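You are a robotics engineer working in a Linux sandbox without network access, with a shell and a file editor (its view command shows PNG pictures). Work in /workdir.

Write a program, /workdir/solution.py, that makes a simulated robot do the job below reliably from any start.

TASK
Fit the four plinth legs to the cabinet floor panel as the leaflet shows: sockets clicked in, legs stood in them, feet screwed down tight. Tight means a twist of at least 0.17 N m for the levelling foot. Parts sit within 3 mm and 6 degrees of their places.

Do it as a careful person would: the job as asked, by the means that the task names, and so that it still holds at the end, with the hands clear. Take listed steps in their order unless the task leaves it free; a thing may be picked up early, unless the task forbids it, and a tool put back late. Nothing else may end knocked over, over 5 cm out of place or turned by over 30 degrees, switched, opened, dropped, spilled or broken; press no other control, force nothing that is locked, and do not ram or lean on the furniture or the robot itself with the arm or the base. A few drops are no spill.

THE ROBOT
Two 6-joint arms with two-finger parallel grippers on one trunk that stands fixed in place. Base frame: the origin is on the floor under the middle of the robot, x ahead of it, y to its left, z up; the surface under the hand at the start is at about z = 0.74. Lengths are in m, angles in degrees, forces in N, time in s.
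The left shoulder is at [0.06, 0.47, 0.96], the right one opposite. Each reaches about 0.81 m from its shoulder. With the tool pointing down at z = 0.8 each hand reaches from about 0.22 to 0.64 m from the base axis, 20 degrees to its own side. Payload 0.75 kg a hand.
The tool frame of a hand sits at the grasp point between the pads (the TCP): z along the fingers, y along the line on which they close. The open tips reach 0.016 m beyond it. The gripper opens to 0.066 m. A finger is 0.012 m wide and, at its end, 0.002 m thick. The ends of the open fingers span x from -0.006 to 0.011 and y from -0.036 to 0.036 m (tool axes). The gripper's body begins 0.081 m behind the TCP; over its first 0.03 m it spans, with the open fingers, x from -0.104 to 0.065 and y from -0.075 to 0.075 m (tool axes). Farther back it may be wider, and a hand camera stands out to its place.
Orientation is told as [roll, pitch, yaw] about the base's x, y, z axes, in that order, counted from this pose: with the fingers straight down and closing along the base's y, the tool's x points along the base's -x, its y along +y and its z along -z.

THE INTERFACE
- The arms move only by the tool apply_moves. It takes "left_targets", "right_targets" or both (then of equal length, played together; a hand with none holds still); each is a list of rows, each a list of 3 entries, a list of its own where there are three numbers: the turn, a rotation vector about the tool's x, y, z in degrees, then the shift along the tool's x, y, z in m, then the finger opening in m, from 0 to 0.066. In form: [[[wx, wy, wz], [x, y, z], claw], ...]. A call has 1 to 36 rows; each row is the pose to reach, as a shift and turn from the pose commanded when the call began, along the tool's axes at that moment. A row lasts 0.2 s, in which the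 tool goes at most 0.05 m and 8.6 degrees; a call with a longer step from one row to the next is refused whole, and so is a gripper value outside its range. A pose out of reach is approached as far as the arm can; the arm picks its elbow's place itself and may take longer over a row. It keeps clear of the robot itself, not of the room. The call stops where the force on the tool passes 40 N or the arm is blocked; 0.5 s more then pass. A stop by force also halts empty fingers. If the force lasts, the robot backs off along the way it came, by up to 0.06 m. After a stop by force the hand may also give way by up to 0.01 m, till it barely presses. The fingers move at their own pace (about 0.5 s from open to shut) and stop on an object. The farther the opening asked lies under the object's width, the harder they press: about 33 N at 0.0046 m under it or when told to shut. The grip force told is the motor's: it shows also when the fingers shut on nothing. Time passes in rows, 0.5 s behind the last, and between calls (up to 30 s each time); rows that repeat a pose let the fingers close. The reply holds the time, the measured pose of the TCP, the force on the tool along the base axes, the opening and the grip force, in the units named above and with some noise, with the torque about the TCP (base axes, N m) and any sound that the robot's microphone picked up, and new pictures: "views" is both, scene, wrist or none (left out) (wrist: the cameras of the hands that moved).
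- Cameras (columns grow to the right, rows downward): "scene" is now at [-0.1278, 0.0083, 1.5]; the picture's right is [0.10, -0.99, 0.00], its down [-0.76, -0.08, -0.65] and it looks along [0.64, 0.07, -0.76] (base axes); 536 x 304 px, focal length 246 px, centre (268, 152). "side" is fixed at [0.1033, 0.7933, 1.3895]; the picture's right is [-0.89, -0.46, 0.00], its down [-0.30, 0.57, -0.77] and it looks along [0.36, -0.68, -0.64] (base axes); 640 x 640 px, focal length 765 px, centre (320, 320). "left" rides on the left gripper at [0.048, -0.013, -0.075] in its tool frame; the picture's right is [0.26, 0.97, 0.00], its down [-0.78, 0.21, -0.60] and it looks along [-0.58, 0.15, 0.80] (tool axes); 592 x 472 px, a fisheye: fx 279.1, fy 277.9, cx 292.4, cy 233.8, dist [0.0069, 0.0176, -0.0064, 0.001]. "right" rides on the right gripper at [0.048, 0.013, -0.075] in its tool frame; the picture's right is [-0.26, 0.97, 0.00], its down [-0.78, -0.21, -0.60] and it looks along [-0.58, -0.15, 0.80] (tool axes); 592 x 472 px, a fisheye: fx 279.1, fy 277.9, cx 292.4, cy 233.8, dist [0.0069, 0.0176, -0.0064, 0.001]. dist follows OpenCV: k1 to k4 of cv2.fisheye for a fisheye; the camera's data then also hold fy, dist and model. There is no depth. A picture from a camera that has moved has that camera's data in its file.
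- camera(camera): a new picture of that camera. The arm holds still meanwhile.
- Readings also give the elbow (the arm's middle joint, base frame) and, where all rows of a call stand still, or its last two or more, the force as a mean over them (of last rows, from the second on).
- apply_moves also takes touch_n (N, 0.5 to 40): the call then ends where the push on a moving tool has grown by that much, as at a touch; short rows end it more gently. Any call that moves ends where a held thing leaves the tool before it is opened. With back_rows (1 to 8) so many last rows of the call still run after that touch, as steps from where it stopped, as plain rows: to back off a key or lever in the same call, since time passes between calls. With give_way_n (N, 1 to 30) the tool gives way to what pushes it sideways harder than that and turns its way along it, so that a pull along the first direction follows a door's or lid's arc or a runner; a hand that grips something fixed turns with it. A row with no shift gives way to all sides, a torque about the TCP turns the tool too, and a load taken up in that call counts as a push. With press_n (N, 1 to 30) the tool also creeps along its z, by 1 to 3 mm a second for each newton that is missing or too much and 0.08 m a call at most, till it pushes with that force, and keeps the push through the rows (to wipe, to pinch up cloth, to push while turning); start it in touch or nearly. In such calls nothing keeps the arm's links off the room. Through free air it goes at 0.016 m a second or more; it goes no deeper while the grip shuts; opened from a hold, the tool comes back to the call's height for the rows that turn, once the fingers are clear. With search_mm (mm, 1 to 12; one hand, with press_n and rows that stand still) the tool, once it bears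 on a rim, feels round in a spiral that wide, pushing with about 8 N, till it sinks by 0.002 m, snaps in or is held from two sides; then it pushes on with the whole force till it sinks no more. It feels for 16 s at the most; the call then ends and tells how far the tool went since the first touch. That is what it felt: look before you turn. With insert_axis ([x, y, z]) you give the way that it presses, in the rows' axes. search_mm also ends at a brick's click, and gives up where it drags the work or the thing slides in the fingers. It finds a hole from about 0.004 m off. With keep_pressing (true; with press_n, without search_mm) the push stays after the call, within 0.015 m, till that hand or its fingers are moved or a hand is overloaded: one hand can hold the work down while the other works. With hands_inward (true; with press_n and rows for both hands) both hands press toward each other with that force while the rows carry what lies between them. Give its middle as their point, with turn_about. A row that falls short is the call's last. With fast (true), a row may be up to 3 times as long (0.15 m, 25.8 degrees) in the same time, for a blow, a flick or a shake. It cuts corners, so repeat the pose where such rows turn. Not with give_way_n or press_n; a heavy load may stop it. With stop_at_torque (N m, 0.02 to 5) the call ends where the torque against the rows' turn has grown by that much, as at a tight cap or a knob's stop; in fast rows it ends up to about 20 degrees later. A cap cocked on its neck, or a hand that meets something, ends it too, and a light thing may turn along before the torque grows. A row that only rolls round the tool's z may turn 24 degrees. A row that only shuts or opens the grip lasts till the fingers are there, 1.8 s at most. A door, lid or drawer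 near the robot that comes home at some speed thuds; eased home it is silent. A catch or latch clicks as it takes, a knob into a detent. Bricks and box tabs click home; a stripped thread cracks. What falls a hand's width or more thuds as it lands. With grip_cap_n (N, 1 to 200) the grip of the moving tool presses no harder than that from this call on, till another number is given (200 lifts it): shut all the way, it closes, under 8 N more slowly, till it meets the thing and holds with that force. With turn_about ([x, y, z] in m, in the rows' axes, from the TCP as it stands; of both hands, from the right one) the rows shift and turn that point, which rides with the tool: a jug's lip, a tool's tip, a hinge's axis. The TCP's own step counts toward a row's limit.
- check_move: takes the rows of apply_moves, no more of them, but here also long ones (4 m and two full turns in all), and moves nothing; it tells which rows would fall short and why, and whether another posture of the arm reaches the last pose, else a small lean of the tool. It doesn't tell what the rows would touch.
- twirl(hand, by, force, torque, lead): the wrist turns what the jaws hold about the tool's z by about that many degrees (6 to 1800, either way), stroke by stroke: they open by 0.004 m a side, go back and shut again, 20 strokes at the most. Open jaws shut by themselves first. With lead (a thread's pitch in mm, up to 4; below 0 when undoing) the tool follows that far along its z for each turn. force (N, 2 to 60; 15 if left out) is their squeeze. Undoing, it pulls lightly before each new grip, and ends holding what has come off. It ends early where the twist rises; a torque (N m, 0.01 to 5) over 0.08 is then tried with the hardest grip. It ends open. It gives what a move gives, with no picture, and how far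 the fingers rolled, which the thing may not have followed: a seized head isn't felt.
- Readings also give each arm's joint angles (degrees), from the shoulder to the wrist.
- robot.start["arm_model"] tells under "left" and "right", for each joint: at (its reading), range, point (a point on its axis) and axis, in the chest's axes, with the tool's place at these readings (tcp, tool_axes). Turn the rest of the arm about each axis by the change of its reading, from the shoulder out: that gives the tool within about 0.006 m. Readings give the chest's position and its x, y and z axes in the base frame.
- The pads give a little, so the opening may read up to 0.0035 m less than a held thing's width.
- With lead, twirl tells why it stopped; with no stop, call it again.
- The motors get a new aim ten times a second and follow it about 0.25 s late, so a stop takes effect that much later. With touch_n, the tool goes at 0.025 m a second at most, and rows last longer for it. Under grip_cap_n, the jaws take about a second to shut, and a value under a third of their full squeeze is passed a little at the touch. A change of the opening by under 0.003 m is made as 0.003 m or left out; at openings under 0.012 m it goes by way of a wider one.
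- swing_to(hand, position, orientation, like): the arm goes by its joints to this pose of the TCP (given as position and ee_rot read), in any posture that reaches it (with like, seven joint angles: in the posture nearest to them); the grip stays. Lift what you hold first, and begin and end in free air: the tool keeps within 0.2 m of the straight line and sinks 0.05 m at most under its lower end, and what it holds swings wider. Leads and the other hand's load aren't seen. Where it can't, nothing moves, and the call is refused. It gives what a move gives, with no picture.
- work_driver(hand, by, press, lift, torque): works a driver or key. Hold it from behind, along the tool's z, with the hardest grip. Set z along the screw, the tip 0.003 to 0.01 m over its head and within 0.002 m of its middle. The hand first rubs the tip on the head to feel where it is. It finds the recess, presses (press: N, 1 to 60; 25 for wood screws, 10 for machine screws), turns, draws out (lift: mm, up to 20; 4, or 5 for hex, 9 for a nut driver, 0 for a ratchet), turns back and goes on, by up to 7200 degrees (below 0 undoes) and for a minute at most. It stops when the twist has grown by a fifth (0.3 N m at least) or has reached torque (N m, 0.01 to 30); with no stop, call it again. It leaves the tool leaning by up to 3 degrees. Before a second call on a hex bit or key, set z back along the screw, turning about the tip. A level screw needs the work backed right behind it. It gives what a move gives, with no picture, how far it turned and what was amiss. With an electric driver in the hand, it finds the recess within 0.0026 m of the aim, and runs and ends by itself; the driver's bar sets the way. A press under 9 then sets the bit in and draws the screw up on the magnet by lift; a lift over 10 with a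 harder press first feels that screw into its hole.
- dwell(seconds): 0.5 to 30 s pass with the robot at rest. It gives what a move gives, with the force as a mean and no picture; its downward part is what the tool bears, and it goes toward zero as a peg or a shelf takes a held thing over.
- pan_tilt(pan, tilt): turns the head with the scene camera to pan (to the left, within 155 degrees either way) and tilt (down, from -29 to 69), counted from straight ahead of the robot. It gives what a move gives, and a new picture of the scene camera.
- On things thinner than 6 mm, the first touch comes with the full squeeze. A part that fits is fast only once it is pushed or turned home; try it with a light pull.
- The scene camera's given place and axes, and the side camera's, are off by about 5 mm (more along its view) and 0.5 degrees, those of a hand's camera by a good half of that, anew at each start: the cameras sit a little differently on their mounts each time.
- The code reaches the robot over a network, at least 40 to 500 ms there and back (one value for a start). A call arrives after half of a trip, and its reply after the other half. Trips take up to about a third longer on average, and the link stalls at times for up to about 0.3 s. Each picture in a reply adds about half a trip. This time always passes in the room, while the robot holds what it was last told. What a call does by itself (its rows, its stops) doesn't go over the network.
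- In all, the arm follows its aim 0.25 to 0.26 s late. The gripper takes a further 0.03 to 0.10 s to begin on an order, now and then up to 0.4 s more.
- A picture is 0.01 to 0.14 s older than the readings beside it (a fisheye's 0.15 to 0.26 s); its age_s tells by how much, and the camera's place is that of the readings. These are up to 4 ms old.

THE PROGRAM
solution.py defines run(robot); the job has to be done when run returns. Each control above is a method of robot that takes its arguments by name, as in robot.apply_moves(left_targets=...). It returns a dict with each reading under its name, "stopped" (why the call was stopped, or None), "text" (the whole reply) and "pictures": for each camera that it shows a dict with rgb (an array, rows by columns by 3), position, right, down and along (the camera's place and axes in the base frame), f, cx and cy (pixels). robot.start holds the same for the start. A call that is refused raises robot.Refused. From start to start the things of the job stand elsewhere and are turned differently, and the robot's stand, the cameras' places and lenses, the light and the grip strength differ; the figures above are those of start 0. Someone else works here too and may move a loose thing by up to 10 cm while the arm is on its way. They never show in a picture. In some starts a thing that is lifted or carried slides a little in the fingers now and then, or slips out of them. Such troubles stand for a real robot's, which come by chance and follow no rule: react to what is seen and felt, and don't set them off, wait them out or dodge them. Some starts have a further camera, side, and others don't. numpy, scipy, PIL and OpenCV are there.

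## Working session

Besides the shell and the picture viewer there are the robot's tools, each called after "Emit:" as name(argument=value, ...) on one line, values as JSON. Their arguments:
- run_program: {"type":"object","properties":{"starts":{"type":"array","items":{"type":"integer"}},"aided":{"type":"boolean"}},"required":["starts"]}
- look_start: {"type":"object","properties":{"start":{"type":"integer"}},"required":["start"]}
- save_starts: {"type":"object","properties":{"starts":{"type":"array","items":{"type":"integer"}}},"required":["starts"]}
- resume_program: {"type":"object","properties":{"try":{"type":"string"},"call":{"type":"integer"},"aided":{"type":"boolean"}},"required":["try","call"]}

Start 0 reads:
time: 0.0
left_position: [0.3794, 0.3007, 1.0129]
left_ee_rot: [0.5, 0.9, -0.1]
left_force: [-0.2, 0.0, 0.3]
left_moment: [0.0, 0.01, -0.01]
left_grip_width: 0.066
left_gripper_force: 0.1
left_joint angles: [27.9, 1.7, 0.0, 97.0, 0.0, 82.3, 27.8]
left_elbow: [0.1201, 0.438, 1.2582]
right_position: [0.3496, -0.0371, 1.0011]
right_ee_rot: [-1.2, 0.8, 0.4]
right_force: [-0.7, -0.2, 0.1]
right_moment: [0.0, 0.0, -0.03]
right_grip_width: 0.066
right_gripper_force: 0.0
right_joint angles: [56.2, 37.0, 0.0, 45.9, 0.0, 98.5, 55.8]
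right_elbow: [0.187, -0.28, 1.164]
chest position: [-0.0, 0.0, 0.9602]
chest axes: [[1.0, 0.0, 0.0], [0.0, 1.0, 0.0], [0.0, 0.0, 1.0]]
head pan, tilt: [6.0, 49.6]
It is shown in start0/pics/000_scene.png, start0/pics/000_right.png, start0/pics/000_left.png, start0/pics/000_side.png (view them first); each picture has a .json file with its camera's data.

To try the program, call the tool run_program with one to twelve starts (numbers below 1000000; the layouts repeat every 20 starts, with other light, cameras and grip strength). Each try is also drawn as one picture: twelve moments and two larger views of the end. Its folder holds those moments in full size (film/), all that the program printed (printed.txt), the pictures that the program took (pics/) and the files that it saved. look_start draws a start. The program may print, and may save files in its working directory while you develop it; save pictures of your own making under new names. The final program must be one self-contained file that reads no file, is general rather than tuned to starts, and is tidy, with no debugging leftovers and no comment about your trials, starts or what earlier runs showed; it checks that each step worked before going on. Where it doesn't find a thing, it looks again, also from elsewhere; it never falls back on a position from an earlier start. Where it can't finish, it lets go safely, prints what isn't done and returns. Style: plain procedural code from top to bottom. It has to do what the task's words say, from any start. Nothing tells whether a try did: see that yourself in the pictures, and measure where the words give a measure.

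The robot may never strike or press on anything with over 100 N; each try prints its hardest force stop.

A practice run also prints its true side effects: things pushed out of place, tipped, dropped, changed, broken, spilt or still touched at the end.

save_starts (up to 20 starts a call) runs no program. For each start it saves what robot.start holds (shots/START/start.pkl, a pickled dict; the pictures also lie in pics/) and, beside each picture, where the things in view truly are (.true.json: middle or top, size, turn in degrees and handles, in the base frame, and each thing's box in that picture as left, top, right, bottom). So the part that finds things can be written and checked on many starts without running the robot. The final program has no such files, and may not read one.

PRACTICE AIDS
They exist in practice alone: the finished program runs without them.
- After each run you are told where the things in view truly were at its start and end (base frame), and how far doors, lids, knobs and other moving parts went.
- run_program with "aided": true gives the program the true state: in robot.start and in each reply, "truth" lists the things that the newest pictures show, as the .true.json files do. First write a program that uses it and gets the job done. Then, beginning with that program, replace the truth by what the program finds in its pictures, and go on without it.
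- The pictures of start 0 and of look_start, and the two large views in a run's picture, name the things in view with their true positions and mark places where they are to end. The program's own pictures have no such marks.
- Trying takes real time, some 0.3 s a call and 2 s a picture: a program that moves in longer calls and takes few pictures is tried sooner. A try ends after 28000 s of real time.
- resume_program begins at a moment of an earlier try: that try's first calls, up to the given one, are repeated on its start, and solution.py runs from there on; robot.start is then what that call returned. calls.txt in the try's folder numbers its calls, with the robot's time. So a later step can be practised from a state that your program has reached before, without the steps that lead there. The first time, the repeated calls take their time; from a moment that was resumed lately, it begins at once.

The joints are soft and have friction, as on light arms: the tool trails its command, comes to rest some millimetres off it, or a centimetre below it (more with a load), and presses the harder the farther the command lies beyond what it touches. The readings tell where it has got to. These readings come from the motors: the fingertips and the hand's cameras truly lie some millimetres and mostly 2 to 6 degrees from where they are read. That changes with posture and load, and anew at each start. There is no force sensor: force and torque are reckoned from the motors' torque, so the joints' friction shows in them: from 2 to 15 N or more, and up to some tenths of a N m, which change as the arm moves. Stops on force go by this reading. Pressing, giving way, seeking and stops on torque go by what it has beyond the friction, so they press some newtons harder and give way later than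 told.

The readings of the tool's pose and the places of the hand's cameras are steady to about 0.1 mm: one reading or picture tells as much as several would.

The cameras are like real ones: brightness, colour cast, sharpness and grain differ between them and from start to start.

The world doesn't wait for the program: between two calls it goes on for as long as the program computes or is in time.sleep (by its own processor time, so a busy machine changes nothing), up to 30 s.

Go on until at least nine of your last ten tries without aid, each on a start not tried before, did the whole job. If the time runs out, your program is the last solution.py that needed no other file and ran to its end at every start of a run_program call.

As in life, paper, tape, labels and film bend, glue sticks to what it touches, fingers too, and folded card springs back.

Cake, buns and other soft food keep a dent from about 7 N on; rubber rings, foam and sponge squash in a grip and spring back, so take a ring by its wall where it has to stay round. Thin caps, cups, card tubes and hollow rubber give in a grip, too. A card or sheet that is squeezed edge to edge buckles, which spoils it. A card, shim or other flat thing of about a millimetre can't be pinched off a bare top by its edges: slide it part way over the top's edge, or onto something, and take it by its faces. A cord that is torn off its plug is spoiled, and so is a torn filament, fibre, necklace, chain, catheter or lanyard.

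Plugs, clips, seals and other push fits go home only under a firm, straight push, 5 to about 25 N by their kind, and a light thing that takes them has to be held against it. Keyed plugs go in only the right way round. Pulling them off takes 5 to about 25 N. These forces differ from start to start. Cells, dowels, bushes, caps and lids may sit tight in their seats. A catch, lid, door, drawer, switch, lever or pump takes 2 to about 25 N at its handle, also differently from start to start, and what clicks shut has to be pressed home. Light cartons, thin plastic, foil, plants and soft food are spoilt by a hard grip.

```bash
cd /workdir; ls -laR . | head -60; nproc; free -g; python3 -c "import cv2, numpy, scipy; print(cv2.__version__, numpy.__version__, scipy.__version__)"; pip list 2>/dev/null | head -80
```

```text
.:
total 16
drwxr-xr-x  4 agent agent 4096 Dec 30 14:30 .
drwxr-xr-x 22 root  root  4096 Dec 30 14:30 ..
drwxr-xr-x  2 agent agent 4096 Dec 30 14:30 pics
drwxr-xr-x  3 agent agent 4096 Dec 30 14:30 start0

./pics:
total 8
drwxr-xr-x 2 agent agent 4096 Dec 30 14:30 .
drwxr-xr-x 4 agent agent 4096 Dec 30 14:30 ..

./start0:
total 12
drwxr-xr-x 3 agent agent 4096 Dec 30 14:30 .
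drwxr-xr-x 4 agent agent 4096 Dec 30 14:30 ..
drwxr-xr-x 2 agent agent 4096 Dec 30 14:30 pics

./start0/pics:
total 1568
drwxr-xr-x 2 agent agent   4096 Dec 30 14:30 .
drwxr-xr-x 3 agent agent   4096 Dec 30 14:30 ..
-rw-r--r-- 1 agent agent    271 Jan  1  1970 000_left.json
-rw-r--r-- 1 agent agent 387469 Jan  1  1970 000_left.png
-rw-r--r-- 1 agent agent    275 Jan  1  1970 000_right.json
-rw-r--r-- 1 agent agent 372065 Jan  1  1970 000_right.png
-rw-r--r-- 1 agent agent    194 Jan  1  1970 000_scene.json
-rw-r--r-- 1 agent agent 262784 Jan  1  1970 000_scene.png
-rw-r--r-- 1 agent agent    198 Jan  1  1970 000_side.json
-rw-r--r-- 1 agent agent 551007 Jan  1  1970 000_side.png
2
               total        used        free      shared  buff/cache   available
Mem:               3           0           3           0           0           3
Swap:              0           0           0
4.12.0 2.3.5 1.16.1
```

View /workdir/start0/pics/000_scene.png

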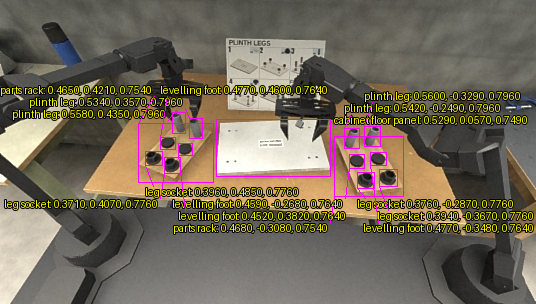

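View /workdir/start0/pics/000_right.png

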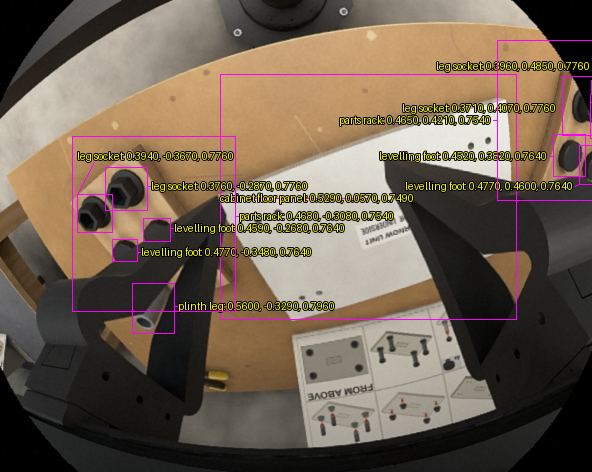

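View /workdir/start0/pics/000_left.png

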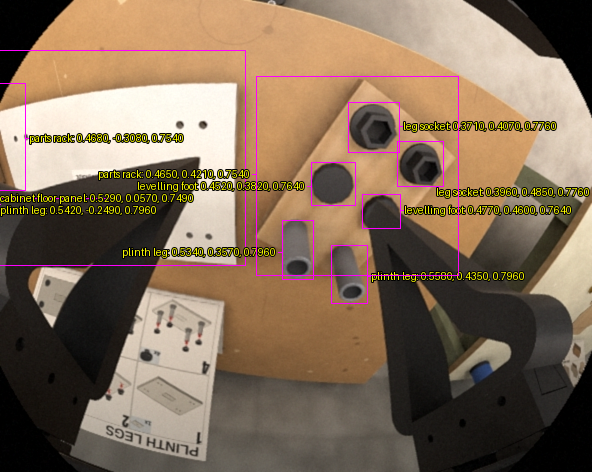

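View /workdir/start0/pics/000_side.png

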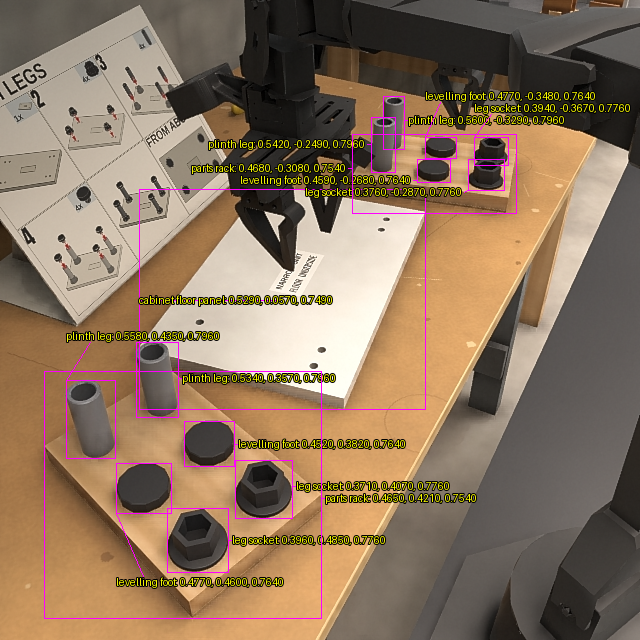

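Emit:
save_starts(starts=[0,1,2,3,4,5,6,7,8,9,10,11,12,13,14,15,16,17,18,19])

```text
shots/0: start.pkl, pics/000_scene.true.json, pics/000_right.true.json, pics/000_left.true.json, pics/000_side.true.json
shots/1: start.pkl, pics/000_scene.true.json, pics/000_right.true.json, pics/000_left.true.json, pics/000_side.true.json
shots/2: start.pkl, pics/000_scene.true.json, pics/000_right.true.json, pics/000_left.true.json, pics/000_side.true.json
shots/3: start.pkl, pics/000_scene.true.json, pics/000_right.true.json, pics/000_left.true.json, pics/000_side.true.json
shots/4: start.pkl, pics/000_scene.true.json, pics/000_right.true.json, pics/000_left.true.json, pics/000_side.true.json
shots/5: start.pkl, pics/000_scene.true.json, pics/000_right.true.json, pics/000_left.true.json, pics/000_side.true.json
shots/6: start.pkl, pics/000_scene.true.json, pics/000_right.true.json, pics/000_left.true.json, pics/000_side.true.json
shots/7: start.pkl, pics/000_scene.true.json, pics/000_right.true.json, pics/000_left.true.json, pics/000_side.true.json
shots/8: start.pkl, pics/000_scene.true.json, pics/000_right.true.json, pics/000_left.true.json, pics/000_side.true.json
shots/9: start.pkl, pics/000_scene.true.json, pics/000_right.true.json, pics/000_left.true.json, pics/000_side.true.json
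shots/10: start.pkl, pics/000_scene.true.json, pics/000_right.true.json, pics/000_left.true.json, pics/000_side.true.json
shots/11: start.pkl, pics/000_scene.true.json, pics/000_right.true.json, pics/000_left.true.json, pics/000_side.true.json
shots/12: start.pkl, pics/000_scene.true.json, pics/000_right.true.json, pics/000_left.true.json, pics/000_side.true.json
shots/13: start.pkl, pics/000_scene.true.json, pics/000_right.true.json, pics/000_left.true.json, pics/000_side.true.json
shots/14: start.pkl, pics/000_scene.true.json, pics/000_right.true.json, pics/000_left.true.json, pics/000_side.true.json
shots/15: start.pkl, pics/000_scene.true.json, pics/000_right.true.json, pics/000_left.true.json, pics/000_side.true.json
shots/16: start.pkl, pics/000_scene.true.json, pics/000_right.true.json, pics/000_left.true.json, pics/000_side.true.json
shots/17: start.pkl, pics/000_scene.true.json, pics/000_right.true.json, pics/000_left.true.json, pics/000_side.true.json
shots/18: start.pkl, pics/000_scene.true.json, pics/000_right.true.json, pics/000_left.true.json, pics/000_side.true.json
shots/19: start.pkl, pics/000_scene.true.json, pics/000_right.true.json, pics/000_left.true.json, pics/000_side.true.json
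```

```bash
cd /workdir; cat start0/pics/*.json; ls -R shots | head -40; python3 --version; which gcc g++ cc; python3 -c "import matplotlib" ; python3 -c "import mujoco"; python3 -c "import sklearn"; python3 -c "import torch"
```

```text
{"position": [0.3317, 0.2871, 1.088], "right": [-0.2544, 0.9671, 0.0107], "down": [0.7847, 0.1999, 0.5868], "along": [0.5653, 0.1577, -0.8097], "f": 279.1, "cx": 292.4, "cy": 233.8, "fy": 277.9, "dist": [0.0069, 0.0176, -0.0064, 0.001], "model": "fisheye", "age_s": 0.23}{"position": [0.3014, -0.0224, 1.0758], "right": [0.2489, 0.9683, -0.024], "down": [0.7851, -0.1872, 0.5905], "along": [0.5672, -0.1658, -0.8067], "f": 279.1, "cx": 292.4, "cy": 233.8, "fy": 277.9, "dist": [0.0069, 0.0176, -0.0064, 0.001], "model": "fisheye", "age_s": 0.226}{"position": [-0.1278, 0.0083, 1.5], "right": [0.105, -0.9945, 0.0], "down": [-0.757, -0.0799, -0.6485], "along": [0.6449, 0.0681, -0.7613], "f": 246.3, "cx": 268.0, "cy": 152.0, "age_s": 0.018}{"position": [0.1033, 0.7933, 1.3895], "right": [-0.8856, -0.4644, 0.0], "down": [-0.299, 0.5703, -0.7651], "along": [0.3553, -0.6776, -0.6439], "f": 765.4, "cx": 320.0, "cy": 320.0, "age_s": 0.025}shots:
0
1
10
11
12
13
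14
15
16
17
18
19
2
3
4
5
6
7
8
9

shots/0:
pics
start.pkl

shots/0/pics:
000_left.json
000_left.png
000_left.true.json
000_right.json
000_right.png
000_right.true.json
000_scene.json
000_scene.png
000_scene.true.json
000_side.json
000_side.png
000_side.true.json

Python 3.13.15which: no gcc in (/usr/local/sbin:/usr/local/bin:/usr/sbin:/usr/bin:/sbin:/bin)
which: no g++ in (/usr/local/sbin:/usr/local/bin:/usr/sbin:/usr/bin:/sbin:/bin)
which: no cc in (/usr/local/sbin:/usr/local/bin:/usr/sbin:/usr/bin:/sbin:/bin)
Traceback (most recent call last):
  File "<string>", line 1, in <module>
    import matplotlib
ModuleNotFoundError: No module named 'matplotlib'
Traceback (most recent call last):
  File "<string>", line 1, in <module>
    import sklearn
ModuleNotFoundError: No module named 'sklearn'
Traceback (most recent call last):
  File "<string>", line 1, in <module>
    import torch
ModuleNotFoundError: No module named 'torch'
```

```bash
cd /workdir; cat shots/0/pics/000_scene.true.json; echo; python3 -c "
import pickle, pprint
d=pickle.load(open('shots/0/start.pkl','rb'))
for k,v in d.items():
    if k=='pictures':
        for c,p in v.items(): print(c,{a:(b if a!='rgb' else b.shape) for a,b in p.items()})
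    else: print(k, v)
"
```

```text
{"time_s": 0.0, "things": [{"name": "cabinet floor panel", "centre": [0.529, 0.057, 0.749], "size": [0.42, 0.265, 0.018], "yaw": -81.0, "tilt": 0, "foot_top_z": [0.74, 0.758], "box": [216, 119, 330, 176]}, {"name": "plinth leg", "centre": [0.558, 0.435, 0.796], "size": [0.034, 0.034, 0.105], "yaw": -107.0, "tilt": 0, "foot_top_z": [0.744, 0.849], "box": [172, 112, 185, 133]}, {"name": "plinth leg", "centre": [0.542, -0.249, 0.796], "size": [0.034, 0.034, 0.105], "yaw": -77.0, "tilt": 0, "foot_top_z": [0.744, 0.849], "box": [344, 128, 359, 148]}, {"name": "plinth leg", "centre": [0.534, 0.357, 0.796], "size": [0.034, 0.034, 0.105], "yaw": -107.0, "tilt": 0, "foot_top_z": [0.744, 0.849], "box": [189, 118, 202, 138]}, {"name": "plinth leg", "centre": [0.56, -0.329, 0.796], "size": [0.034, 0.034, 0.105], "yaw": -77.0, "tilt": 0, "foot_top_z": [0.744, 0.849], "box": [364, 126, 380, 146]}, {"name": "leg socket", "centre": [0.396, 0.485, 0.776], "size": [0.056, 0.056, 0.039], "yaw": -107.0, "tilt": 0, "foot_top_z": [0.757, 0.796], "box": [145, 151, 162, 165]}, {"name": "levelling foot", "centre": [0.477, 0.46, 0.764], "size": [0.052, 0.052, 0.037], "yaw": -107.0, "tilt": 0, "foot_top_z": [0.746, 0.783], "box": [160, 137, 175, 149]}, {"name": "leg socket", "centre": [0.376, -0.287, 0.776], "size": [0.056, 0.056, 0.039], "yaw": -77.0, "tilt": 0, "foot_top_z": [0.757, 0.796], "box": [357, 172, 374, 188]}, {"name": "levelling foot", "centre": [0.459, -0.268, 0.764], "size": [0.052, 0.052, 0.037], "yaw": -77.0, "tilt": 0, "foot_top_z": [0.746, 0.783], "box": [349, 154, 364, 168]}, {"name": "leg socket", "centre": [0.371, 0.407, 0.776], "size": [0.056, 0.056, 0.039], "yaw": -107.0, "tilt": 0, "foot_top_z": [0.757, 0.796], "box": [164, 157, 180, 173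]}, {"name": "levelling foot", "centre": [0.452, 0.382, 0.764], "size": [0.052, 0.052, 0.037], "yaw": -107.0, "tilt": 0, "foot_top_z": [0.746, 0.783], "box": [178, 143, 192, 155]}, {"name": "leg socket", "centre": [0.394, -0.367, 0.776], "size": [0.056, 0.056, 0.039], "yaw": -77.0, "tilt": 0, "foot_top_z": [0.757, 0.796], "box": [379, 169, 397, 186]}, {"name": "levelling foot", "centre": [0.477, -0.348, 0.764], "size": [0.052, 0.052, 0.037], "yaw": -77.0, "tilt": 0, "foot_top_z": [0.746, 0.783], "box": [370, 152, 386, 165]}, {"name": "parts rack", "centre": [0.465, 0.421, 0.754], "size": [0.164, 0.25, 0.028], "yaw": -107.0, "tilt": 0, "foot_top_z": [0.74, 0.768], "box": [138, 123, 213, 182]}, {"name": "parts rack", "centre": [0.468, -0.308, 0.754], "size": [0.164, 0.25, 0.028], "yaw": -77.0, "tilt": 0, "foot_top_z": [0.74, 0.768], "box": [334, 136, 403, 196]}]}
stopped None
text time: 0.0
left_position: [0.3794, 0.3007, 1.0129]
left_ee_rot: [0.5, 0.9, -0.1]
left_force: [-0.2, 0.0, 0.3]
left_moment: [0.0, 0.01, -0.01]
left_grip_width: 0.066
left_gripper_force: 0.1
left_joint angles: [27.9, 1.7, 0.0, 97.0, 0.0, 82.3, 27.8]
left_elbow: [0.1201, 0.438, 1.2582]
right_position: [0.3496, -0.0371, 1.0011]
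right_ee_rot: [-1.2, 0.8, 0.4]
right_force: [-0.7, -0.2, 0.1]
right_moment: [0.0, 0.0, -0.03]
right_grip_width: 0.066
right_gripper_force: 0.0
right_joint angles: [56.2, 37.0, 0.0, 45.9, 0.0, 98.5, 55.8]
right_elbow: [0.187, -0.28, 1.164]
chest position: [-0.0, 0.0, 0.9602]
chest axes: [[1.0, 0.0, 0.0], [0.0, 1.0, 0.0], [0.0, 0.0, 1.0]]
head pan, tilt: [6.0, 49.6]
time 0.0
left_position [0.3794, 0.3007, 1.0129]
left_ee_rot [0.5, 0.9, -0.1]
left_force [-0.2, 0.0, 0.3]
left_moment [0.0, 0.01, -0.01]
left_grip_width 0.066
left_gripper_force 0.1
left_joint angles [27.9, 1.7, 0.0, 97.0, 0.0, 82.3, 27.8]
left_elbow [0.1201, 0.438, 1.2582]
right_position [0.3496, -0.0371, 1.0011]
right_ee_rot [-1.2, 0.8, 0.4]
right_force [-0.7, -0.2, 0.1]
right_moment [0.0, 0.0, -0.03]
right_grip_width 0.066
right_gripper_force 0.0
right_joint angles [56.2, 37.0, 0.0, 45.9, 0.0, 98.5, 55.8]
right_elbow [0.187, -0.28, 1.164]
chest position [-0.0, 0.0, 0.9602]
chest axes [[1.0, 0.0, 0.0], [0.0, 1.0, 0.0], [0.0, 0.0, 1.0]]
head pan, tilt [6.0, 49.6]
scene {'position': array([-0.1278,  0.0083,  1.5   ]), 'right': array([ 0.105 , -0.9945,  0.    ]), 'down': array([-0.757 , -0.0799, -0.6485]), 'along': array([ 0.6449,  0.0681, -0.7613]), 'f': 246.3, 'cx': 268.0, 'cy': 152.0, 'age_s': 0.018, 'rgb': (304, 536, 3)}
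right {'position': array([ 0.3014, -0.0224,  1.0758]), 'right': array([ 0.2489,  0.9683, -0.024 ]), 'down': array([ 0.7851, -0.1872,  0.5905]), 'along': array([ 0.5672, -0.1658, -0.8067]), 'f': 279.1, 'cx': 292.4, 'cy': 233.8, 'fy': 277.9, 'dist': array([ 0.0069,  0.0176, -0.0064,  0.001 ]), 'model': 'fisheye', 'age_s': 0.226, 'rgb': (472, 592, 3)}
left {'position': array([0.3317, 0.2871, 1.088 ]), 'right': array([-0.2544,  0.9671,  0.0107]), 'down': array([0.7847, 0.1999, 0.5868]), 'along': array([ 0.5653,  0.1577, -0.8097]), 'f': 279.1, 'cx': 292.4, 'cy': 233.8, 'fy': 277.9, 'dist': array([ 0.0069,  0.0176, -0.0064,  0.001 ]), 'model': 'fisheye', 'age_s': 0.23, 'rgb': (472, 592, 3)}
side {'position': array([0.1033, 0.7933, 1.3895]), 'right': array([-0.8856, -0.4644,  0.    ]), 'down': array([-0.299 ,  0.5703, -0.7651]), 'along': array([ 0.3553, -0.6776, -0.6439]), 'f': 765.4, 'cx': 320.0, 'cy': 320.0, 'age_s': 0.025, 'rgb': (640, 640, 3)}
arm_model {'left': {'at': [27.92, 1.67, 0.0, 97.04, 0.02, 82.29, 27.75], 'range': [[-175.0, 175.0], [-104.0, 70.0], [0.0, 0.0], [2.0, 178.0], [-175.0, 175.0], [-105.0, 126.0], [-175.0, 175.0]], 'point': [[0.06, 0.47, -0.048], [0.06, 0.47, 0.0], [0.06, 0.47, 0.0], [0.1203, 0.438, 0.2981], [0.295, 0.3455, 0.2678], [0.3824, 0.2992, 0.2527], [0.3807, 0.3, 0.148]], 'axis': [[0.0, 0.0, -1.0], [0.4682, 0.8836, 0.0], [0.0, 0.0, 0.0], [0.4682, 0.8836, 0.0], [-0.8734, 0.4628, 0.1515], [0.4682, 0.8836, -0.0003], [0.0156, -0.0079, 0.9998]], 'slides': [False, False, False, False, False, False, False], 'tcp': [0.3793, 0.3008, 0.053], 'tool_axes': [[-0.9999, 0.002, 0.0149], [0.0021, 1.0, 0.0079], [-0.0148, 0.0079, -0.9999]]}, 'right': {'at': [56.21, 37.03, 0.0, 45.85, 0.03, 98.55, 55.8], 'range': [[-175.0, 175.0], [-104.0, 70.0], [0.0, 0.0], [2.0, 178.0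], [-175.0, 175.0], [-105.0, 126.0], [-175.0, 175.0]], 'point': [[0.06, -0.47, -0.0481], [0.06, -0.47, 0.0], [0.06, -0.47, 0.0], [0.1869, -0.2803, 0.2036], [0.2973, -0.1154, 0.2284], [0.3525, -0.0329, 0.2408], [0.351, -0.0351, 0.1361]], 'axis': [[0.0, 0.0, 1.0], [-0.8311, 0.5561, 0.0], [0.0, 0.0, 0.0], [-0.8311, 0.5561, 0.0], [0.5518, 0.8247, 0.1239], [-0.8311, 0.5561, 0.0006], [-0.0144, -0.0205, -0.9997]], 'slides': [False, False, False, False, False, False, False], 'tcp': [0.3497, -0.037, 0.0411], 'tool_axes': [[-0.9999, -0.0063, 0.0137], [-0.0066, 0.9998, -0.0204], [-0.0136, -0.0205, -0.9997]]}}
```

View /workdir/shots/0/pics/000_side.png

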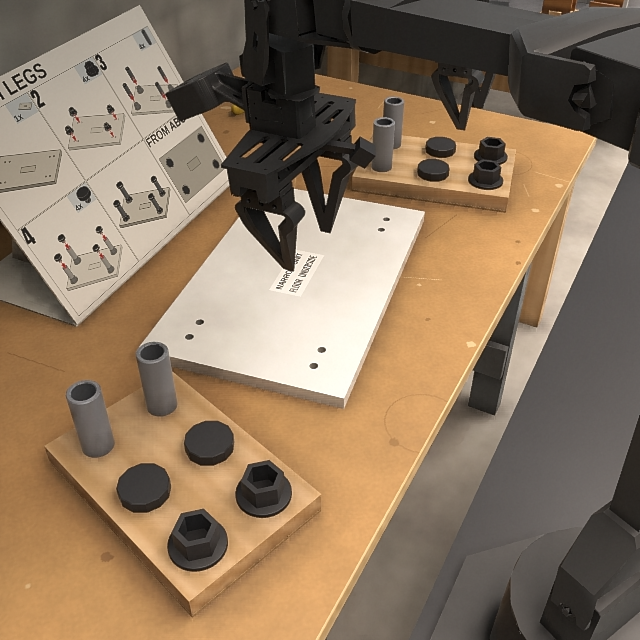

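```bash
cd /workdir; mkdir -p tmp; cat > tmp/sum.py <<'E'
import json,glob,pickle,numpy as np
for s in range(20):
    t={}
    for c in ['scene','left','right','side']:
        try:
            for x in json.load(open(f'shots/{s}/pics/000_{c}.true.json'))['things']:
                t[(x['name'],tuple(x['centre']))]=x
        except Exception as e: pass
    d=pickle.load(open(f'shots/{s}/start.pkl','rb'))
    print(s, list(d['pictures']), d['left_position'], d['right_position'], d['head pan, tilt'], d['chest position'], np.round(d['pictures']['scene']['position'],3), d['pictures']['scene']['f'])
    seen=set()
    for (n,c),x in t.items():
        if n in('cabinet floor panel','parts rack') or n not in ('plinth leg','leg socket','levelling foot'): print('    ',n,c,x['size'],x['yaw'],x['foot_top_z'])
        elif n not in seen:
            seen.add(n); print('       ',n,x['size'],x['foot_top_z'], sum(1 for k in t if k[0]==n), end='')
    print()
E
python3 tmp/sum.py
```

```text
0 ['scene', 'right', 'left', 'side'] [0.3794, 0.3007, 1.0129] [0.3496, -0.0371, 1.0011] [6.0, 49.6] [-0.0, 0.0, 0.9602] [-0.128  0.008  1.5  ] 246.3
     cabinet floor panel (0.529, 0.057, 0.749) [0.42, 0.265, 0.018] -81.0 [0.74, 0.758]
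        plinth leg [0.034, 0.034, 0.105] [0.744, 0.849] 4        leg socket [0.056, 0.056, 0.039] [0.757, 0.796] 4        levelling foot [0.052, 0.052, 0.037] [0.746, 0.783] 4     parts rack (0.465, 0.421, 0.754) [0.164, 0.25, 0.028] -107.0 [0.74, 0.768]
     parts rack (0.468, -0.308, 0.754) [0.164, 0.25, 0.028] -77.0 [0.74, 0.768]

1 ['scene', 'right', 'left', 'side'] [0.3387, 0.2444, 1.0312] [0.284, -0.0474, 1.0428] [13.1, 47.4] [0.0001, -0.0, 0.9599] [-0.127  0.018  1.503] 246.1
     cabinet floor panel (0.505, 0.046, 0.749) [0.42, 0.265, 0.018] -81.0 [0.74, 0.758]
        plinth leg [0.034, 0.034, 0.105] [0.744, 0.849] 4        leg socket [0.056, 0.056, 0.039] [0.757, 0.796] 4        levelling foot [0.052, 0.052, 0.037] [0.746, 0.783] 4     parts rack (0.502, 0.417, 0.754) [0.164, 0.25, 0.028] -113.0 [0.74, 0.768]

2 ['scene', 'right', 'left', 'side'] [0.4297, 0.3702, 1.039] [0.2828, -0.0582, 1.0646] [4.0, 50.7] [0.0, -0.0, 0.9602] [-0.128  0.006  1.498] 204.4
     cabinet floor panel (0.506, 0.053, 0.749) [0.42, 0.265, 0.018] -92.0 [0.74, 0.758]
        plinth leg [0.034, 0.034, 0.105] [0.744, 0.849] 4        leg socket [0.056, 0.056, 0.039] [0.757, 0.796] 4        levelling foot [0.052, 0.052, 0.037] [0.746, 0.783] 4     parts rack (0.553, 0.407, 0.754) [0.164, 0.25, 0.028] -82.0 [0.74, 0.768]

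3 ['scene', 'right', 'left', 'side'] [0.3702, 0.3122, 1.0191] [0.3485, -0.0477, 0.9998] [-8.8, 50.3] [0.0, 0.0, 0.96] [-0.129 -0.012  1.499] 230.6
     cabinet floor panel (0.463, 0.045, 0.749) [0.42, 0.265, 0.018] -94.0 [0.74, 0.758]
        plinth leg [0.034, 0.034, 0.105] [0.744, 0.849] 4        leg socket [0.056, 0.056, 0.039] [0.757, 0.796] 4        levelling foot [0.052, 0.052, 0.037] [0.746, 0.783] 4     parts rack (0.478, 0.413, 0.754) [0.164, 0.25, 0.028] -78.0 [0.74, 0.768]
     parts rack (0.51, -0.333, 0.754) [0.164, 0.25, 0.028] -83.0 [0.74, 0.768]

4 ['scene', 'right', 'left', 'side'] [0.413, 0.3481, 1.0244] [0.2841, -0.0499, 1.0527] [-10.9, 40.8] [0.0001, -0.0, 0.9598] [-0.122 -0.016  1.513] 182.7
     cabinet floor panel (0.481, 0.043, 0.749) [0.42, 0.265, 0.018] -95.0 [0.74, 0.758]
        plinth leg [0.034, 0.034, 0.105] [0.744, 0.849] 4        leg socket [0.056, 0.056, 0.039] [0.757, 0.796] 4        levelling foot [0.052, 0.052, 0.037] [0.746, 0.783] 4     parts rack (0.564, 0.376, 0.754) [0.164, 0.25, 0.028] -90.0 [0.74, 0.768]
     parts rack (0.478, -0.318, 0.754) [0.164, 0.25, 0.028] -92.0 [0.74, 0.768]

5 ['scene', 'right', 'left', 'side'] [0.3671, 0.3549, 1.0189] [0.2847, -0.0444, 1.045] [12.3, 60.7] [-0.0, 0.0002, 0.96] [-0.141  0.014  1.486] 221.6
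     cabinet floor panel (0.5, 0.036, 0.749) [0.42, 0.265, 0.018] -96.0 [0.74, 0.758]
        plinth leg [0.034, 0.034, 0.105] [0.744, 0.849] 4        leg socket [0.056, 0.056, 0.039] [0.757, 0.796] 4        levelling foot [0.052, 0.052, 0.037] [0.746, 0.783] 4     parts rack (0.444, 0.433, 0.754) [0.164, 0.25, 0.028] -113.0 [0.74, 0.768]
     parts rack (0.431, -0.324, 0.754) [0.164, 0.25, 0.028] -94.0 [0.74, 0.768]

6 ['scene', 'right', 'left', 'side'] [0.3977, 0.3131, 1.0577] [0.3508, -0.0159, 0.9973] [12.1, 42.0] [-0.0001, 0.0001, 0.96] [-0.123  0.018  1.511] 202.1
     cabinet floor panel (0.468, 0.055, 0.749) [0.42, 0.265, 0.018] -101.0 [0.74, 0.758]
        plinth leg [0.034, 0.034, 0.105] [0.744, 0.849] 4        leg socket [0.056, 0.056, 0.039] [0.757, 0.796] 4        levelling foot [0.052, 0.052, 0.037] [0.746, 0.783] 4     parts rack (0.577, 0.427, 0.754) [0.164, 0.25, 0.028] -83.0 [0.74, 0.768]
     parts rack (0.415, -0.327, 0.754) [0.164, 0.25, 0.028] -88.0 [0.74, 0.768]

7 ['scene', 'right', 'left', 'side'] [0.347, 0.2343, 1.0283] [0.2873, -0.0107, 1.0437] [4.0, 54.9] [-0.0001, 0.0, 0.9601] [-0.133  0.005  1.493] 224.6
     cabinet floor panel (0.53, 0.029, 0.749) [0.42, 0.265, 0.018] -92.0 [0.74, 0.758]
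        plinth leg [0.034, 0.034, 0.105] [0.744, 0.849] 4        leg socket [0.056, 0.056, 0.039] [0.757, 0.796] 4        levelling foot [0.052, 0.052, 0.037] [0.746, 0.783] 4     parts rack (0.577, 0.421, 0.754) [0.164, 0.25, 0.028] -104.0 [0.74, 0.768]

8 ['scene', 'right', 'left', 'side'] [0.3978, 0.3824, 0.9983] [0.3505, -0.0181, 0.9788] [4.2, 44.6] [0.0001, -0.0001, 0.9601] [-0.123  0.006  1.507] 191.4
     cabinet floor panel (0.48, 0.042, 0.749) [0.42, 0.265, 0.018] -98.0 [0.74, 0.758]
        plinth leg [0.034, 0.034, 0.105] [0.744, 0.849] 4        leg socket [0.056, 0.056, 0.039] [0.757, 0.796] 4        levelling foot [0.052, 0.052, 0.037] [0.746, 0.783] 4     parts rack (0.463, 0.408, 0.754) [0.164, 0.25, 0.028] -109.0 [0.74, 0.768]
     parts rack (0.554, -0.328, 0.754) [0.164, 0.25, 0.028] -91.0 [0.74, 0.768]

9 ['scene', 'right', 'left', 'side'] [0.3713, 0.3609, 0.9996] [0.2854, -0.0269, 0.9498] [-8.3, 47.2] [-0.0001, 0.0001, 0.9601] [-0.126 -0.012  1.503] 249.2
     cabinet floor panel (0.472, 0.041, 0.749) [0.42, 0.265, 0.018] -89.0 [0.74, 0.758]
        plinth leg [0.034, 0.034, 0.105] [0.744, 0.849] 4        leg socket [0.056, 0.056, 0.039] [0.757, 0.796] 4        levelling foot [0.052, 0.052, 0.037] [0.746, 0.783] 4     parts rack (0.528, 0.397, 0.754) [0.164, 0.25, 0.028] -85.0 [0.74, 0.768]
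     parts rack (0.412, -0.325, 0.754) [0.164, 0.25, 0.028] -94.0 [0.74, 0.768]

10 ['scene', 'right', 'left', 'side'] [0.4298, 0.3453, 0.9898] [0.3508, -0.0238, 0.9982] [-12.0, 42.1] [0.0, -0.0001, 0.9599] [-0.123 -0.018  1.511] 213.1
     cabinet floor panel (0.467, 0.057, 0.749) [0.42, 0.265, 0.018] -92.0 [0.74, 0.758]
        plinth leg [0.034, 0.034, 0.105] [0.744, 0.849] 4        leg socket [0.056, 0.056, 0.039] [0.757, 0.796] 4        levelling foot [0.052, 0.052, 0.037] [0.746, 0.783] 4     parts rack (0.559, 0.403, 0.754) [0.164, 0.25, 0.028] -80.0 [0.74, 0.768]
     parts rack (0.416, -0.313, 0.754) [0.164, 0.25, 0.028] -87.0 [0.74, 0.768]

11 ['scene', 'right', 'left', 'side'] [0.3603, 0.2944, 1.0323] [0.2863, -0.0158, 0.9496] [4.0, 38.1] [-0.0, 0.0002, 0.9601] [-0.118  0.006  1.517] 200.8
     cabinet floor panel (0.526, 0.059, 0.749) [0.42, 0.265, 0.018] -95.0 [0.74, 0.758]
        plinth leg [0.034, 0.034, 0.105] [0.744, 0.849] 4        leg socket [0.056, 0.056, 0.039] [0.757, 0.796] 4        levelling foot [0.052, 0.052, 0.037] [0.746, 0.783] 4     parts rack (0.461, 0.393, 0.754) [0.164, 0.25, 0.028] -86.0 [0.74, 0.768]
     parts rack (0.524, -0.309, 0.754) [0.164, 0.25, 0.028] -90.0 [0.74, 0.768]

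12 ['scene', 'right', 'left', 'side'] [0.3512, 0.2265, 1.0271] [0.3437, -0.0791, 1.0093] [-14.4, 44.6] [0.0001, 0.0002, 0.9602] [-0.126 -0.021  1.507] 184.6
     cabinet floor panel (0.471, 0.016, 0.749) [0.42, 0.265, 0.018] -85.0 [0.74, 0.758]
        plinth leg [0.034, 0.034, 0.105] [0.744, 0.849] 4        leg socket [0.056, 0.056, 0.039] [0.757, 0.796] 4        levelling foot [0.052, 0.052, 0.037] [0.746, 0.783] 4     parts rack (0.5, 0.358, 0.754) [0.164, 0.25, 0.028] -80.0 [0.74, 0.768]
     parts rack (0.491, -0.346, 0.754) [0.164, 0.25, 0.028] -65.0 [0.74, 0.768]

13 ['scene', 'right', 'left', 'side'] [0.3531, 0.2959, 1.0789] [0.3507, -0.0272, 1.0299] [10.5, 44.0] [0.0002, -0.0001, 0.96] [-0.124  0.016  1.508] 228.0
     cabinet floor panel (0.542, 0.037, 0.749) [0.42, 0.265, 0.018] -93.0 [0.74, 0.758]
        plinth leg [0.034, 0.034, 0.105] [0.744, 0.849] 4        leg socket [0.056, 0.056, 0.039] [0.757, 0.796] 4        levelling foot [0.052, 0.052, 0.037] [0.746, 0.783] 4     parts rack (0.47, 0.389, 0.754) [0.164, 0.25, 0.028] -105.0 [0.74, 0.768]
     parts rack (0.514, -0.308, 0.754) [0.164, 0.25, 0.028] -78.0 [0.74, 0.768]

14 ['scene', 'right', 'left', 'side'] [0.3707, 0.4042, 1.0382] [0.2874, -0.007, 1.0319] [4.3, 48.0] [-0.0002, -0.0001, 0.96] [-0.126  0.006  1.502] 246.3
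     cabinet floor panel (0.507, 0.057, 0.749) [0.42, 0.265, 0.018] -82.0 [0.74, 0.758]
        plinth leg [0.034, 0.034, 0.105] [0.744, 0.849] 4        leg socket [0.056, 0.056, 0.039] [0.757, 0.796] 4        levelling foot [0.052, 0.052, 0.037] [0.746, 0.783] 4     parts rack (0.471, 0.42, 0.754) [0.164, 0.25, 0.028] -91.0 [0.74, 0.768]
     parts rack (0.475, -0.289, 0.754) [0.164, 0.25, 0.028] -95.0 [0.74, 0.768]

15 ['scene', 'right', 'left', 'side'] [0.3807, 0.3105, 0.9886] [0.349, -0.0428, 0.9965] [4.2, 58.8] [0.0001, -0.0, 0.9601] [-0.137  0.005  1.488] 234.9
     cabinet floor panel (0.501, 0.049, 0.749) [0.42, 0.265, 0.018] -82.0 [0.74, 0.758]
        plinth leg [0.034, 0.034, 0.105] [0.744, 0.849] 4        leg socket [0.056, 0.056, 0.039] [0.757, 0.796] 4        levelling foot [0.052, 0.052, 0.037] [0.746, 0.783] 4     parts rack (0.498, 0.414, 0.754) [0.164, 0.25, 0.028] -92.0 [0.74, 0.768]
     parts rack (0.477, -0.335, 0.754) [0.164, 0.25, 0.028] -97.0 [0.74, 0.768]

16 ['scene', 'right', 'left', 'side'] [0.4234, 0.3486, 0.9882] [0.3504, -0.0293, 1.0075] [14.8, 48.4] [-0.0002, -0.0002, 0.96] [-0.129  0.02   1.502] 182.0
     cabinet floor panel (0.534, 0.072, 0.749) [0.42, 0.265, 0.018] -88.0 [0.74, 0.758]
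        plinth leg [0.034, 0.034, 0.105] [0.744, 0.849] 4        leg socket [0.056, 0.056, 0.039] [0.757, 0.796] 4        levelling foot [0.052, 0.052, 0.037] [0.746, 0.783] 4     parts rack (0.453, 0.41, 0.754) [0.164, 0.25, 0.028] -83.0 [0.74, 0.768]
     parts rack (0.525, -0.317, 0.754) [0.164, 0.25, 0.028] -68.0 [0.74, 0.768]

17 ['scene', 'right', 'left', 'side'] [0.3454, 0.2843, 1.0672] [0.2851, -0.0394, 1.0734] [-2.9, 42.4] [-0.0001, 0.0001, 0.9601] [-0.121 -0.004  1.51 ] 211.5
     cabinet floor panel (0.532, 0.059, 0.749) [0.42, 0.265, 0.018] -93.0 [0.74, 0.758]
        plinth leg [0.034, 0.034, 0.105] [0.744, 0.849] 4        leg socket [0.056, 0.056, 0.039] [0.757, 0.796] 4        levelling foot [0.052, 0.052, 0.037] [0.746, 0.783] 4     parts rack (0.507, 0.395, 0.754) [0.164, 0.25, 0.028] -86.0 [0.74, 0.768]

18 ['scene', 'right', 'left', 'side'] [0.3292, 0.2583, 1.0531] [0.2866, -0.0259, 1.0741] [12.6, 55.8] [-0.0, 0.0, 0.96] [-0.135  0.016  1.491] 213.9
     cabinet floor panel (0.479, 0.067, 0.749) [0.42, 0.265, 0.018] -89.0 [0.74, 0.758]
        plinth leg [0.034, 0.034, 0.105] [0.744, 0.849] 4        leg socket [0.056, 0.056, 0.039] [0.757, 0.796] 4        levelling foot [0.052, 0.052, 0.037] [0.746, 0.783] 4     parts rack (0.435, 0.421, 0.754) [0.164, 0.25, 0.028] -107.0 [0.74, 0.768]

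19 ['scene', 'right', 'left', 'side'] [0.4323, 0.3747, 1.0663] [0.2875, -0.0104, 1.0671] [6.9, 53.3] [-0.0002, -0.0002, 0.9601] [-0.132  0.009  1.495] 237.7
     cabinet floor panel (0.478, 0.042, 0.749) [0.42, 0.265, 0.018] -92.0 [0.74, 0.758]
        plinth leg [0.034, 0.034, 0.105] [0.744, 0.849] 4        leg socket [0.056, 0.056, 0.039] [0.757, 0.796] 4        levelling foot [0.052, 0.052, 0.037] [0.746, 0.783] 4     parts rack (0.429, 0.428, 0.754) [0.164, 0.25, 0.028] -103.0 [0.74, 0.768]
```

```bash
cd /workdir; python3 -c "
import cv2,numpy as np
ims=[cv2.imread(f'shots/{s}/pics/000_scene.png') for s in range(20)]
print([i.shape for i in ims])
ims=[cv2.resize(i,(536,304)) for i in ims]
for k in range(2):
  rows=[np.hstack(ims[k*12+r*3:k*12+r*3+3]+[np.zeros_like(ims[0])]*(3-len(ims[k*12+r*3:k*12+r*3+3]))) for r in range(4 if k==0 else 3)]
  cv2.imwrite(f'tmp/scenes{k}.png',np.vstack(rows))
"
```

```text
[(304, 536, 3), (304, 536, 3), (304, 536, 3), (304, 536, 3), (304, 536, 3), (304, 536, 3), (304, 536, 3), (304, 536, 3), (304, 536, 3), (304, 536, 3), (304, 536, 3), (304, 536, 3), (304, 536, 3), (304, 536, 3), (304, 536, 3), (304, 536, 3), (304, 536, 3), (304, 536, 3), (304, 536, 3), (304, 536, 3)]
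```

View /workdir/tmp/scenes0.png

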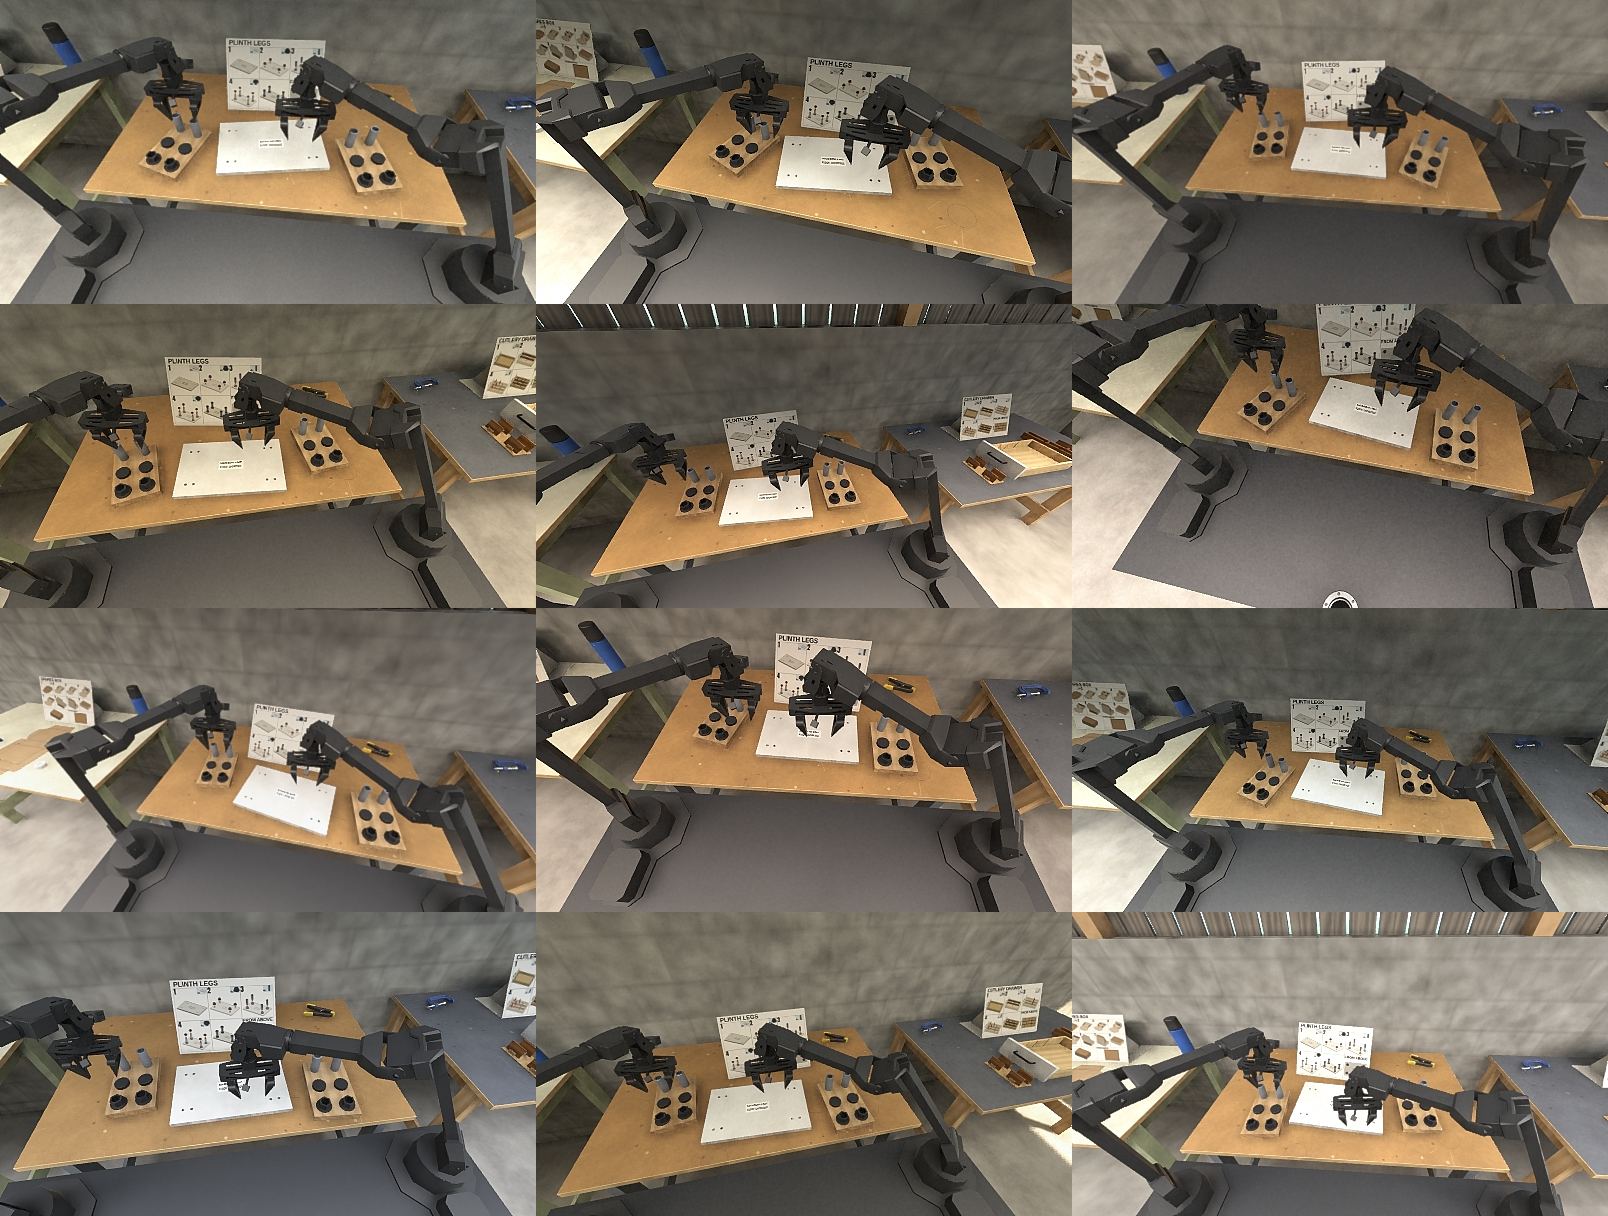

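```bash
cd /workdir; mkdir -p dev; cat > dev/lib0.py <<'E'
import math, pickle
import numpy as np, cv2
from scipy.spatial.transform import Rotation as Rot
np.set_printoptions(precision=4, suppress=True, linewidth=200)
R0 = np.diag([-1.0, 1.0, -1.0])
S = {}
LOG = []
def rot(rpy):
    return Rot.from_euler('xyz', rpy, degrees=True).as_matrix() @ R0
def rpy_of(R):
    return Rot.from_matrix(R @ R0).as_euler('xyz', degrees=True)
def note(r, tag='', args=None):
    S['last'] = r
    LOG.append((tag, args, {k: v for k, v in r.items() if k != 'arm_model'}))
    for t in r.get('truth', []) or []:
        pass
    return r
def pose(h):
    r = S['last']
    return np.array(r[h + '_position']), rot(r[h + '_ee_rot'])
def show(h, tag=''):
    r = S['last']
    print(tag, 't', r['time'], h, r[h + '_position'], r[h + '_ee_rot'], 'F', r[h + '_force'], 'M', r[h + '_moment'], 'g', r[h + '_grip_width'], r[h + '_gripper_force'], r['stopped'])
def rows_for(dp, dw, grip, step=0.04, astep=8.0, hold=0):
    n = max(1, int(math.ceil(max(np.linalg.norm(dp) / step, np.linalg.norm(dw) / astep))))
    rows = [[[float(x) for x in np.array(dw) * k / n], [float(x) for x in np.array(dp) * k / n], grip] for k in range(1, n + 1)]
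    return rows + [rows[-1]] * hold
def rel(h, dp, dw=(0, 0, 0), grip=None, step=0.04, astep=8.0, hold=0, views='none', tag='rel', **kw):
    """dp, dw in base axes"""
    p, R = pose(h)
    if grip is not None:
        S[h + 'g'] = grip
    rows = rows_for(R.T @ np.array(dp, float), R.T @ np.array(dw, float), S.get(h + 'g', 0.066), step, astep, hold)
    r = S['robot'].apply_moves(**{h + '_targets': rows}, views=views, **kw)
    return note(r, tag, dict(h=h, dp=dp, dw=dw, rows=rows, kw=kw))
def goto(h, pos, rpy=None, n=1, **kw):
    for i in range(n):
        p, R = pose(h)
        dw = np.zeros(3) if rpy is None else Rot.from_matrix(rot(rpy) @ R.T).as_rotvec(degrees=True)
        r = rel(h, np.array(pos) - p, dw, **kw)
    return r
def cam(c, tag='cam'):
    return note(S['robot'].camera(camera=c), tag)
def begin(robot):
    S['robot'] = robot
    note(robot.start, 'start')
def dump():
    pickle.dump(LOG, open('log.pkl', 'wb'))
def things(name, r=None):
    r = r or S['robot'].start
    return [t for t in r['truth'] if t['name'] == name]
E
cat > dev/e1.py <<'E'
def run(robot):
    begin(robot)
    print(type(robot.start['truth']), robot.start['truth'] if not isinstance(robot.start['truth'], list) else robot.start['truth'][:2])
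    print([m for m in dir(robot) if not m.startswith('_')])
    r = goto('right', [0.55, 0.05, 0.95], [0, -30, 0]); print(r['text'])
    r = cam('right'); print(r['text']); print(list(r))
    r = goto('right', [0.62, 0.08, 0.92], [0, -25, 0]); show('right')
    cam('right')
    r = goto('right', [0.38, -0.29, 0.95], [0, 0, 13]); show('right')
    cam('right')
    for z in (0.9, 0.85, 0.83):
        goto('right', [0.376, -0.287, z], [0, 0, 13]); show('right')
        cam('right')
    goto('right', [0.376, -0.287, 0.9], [0, 0, 13]); show('right')
    goto('right', [0.542, -0.249, 0.9], [0, 0, 13]); show('right')
    cam('right')
    goto('right', [0.46, -0.09, 0.9], [0, 0, 9]); show('right')
    cam('right')
    goto('right', [0.46, -0.12, 0.81], [0, 0, 9]); show('right')
    cam('right')
    cam('scene'); cam('side')
    dump()
E
cat dev/lib0.py dev/e1.py > solution.py
```

```text
(no output)
```

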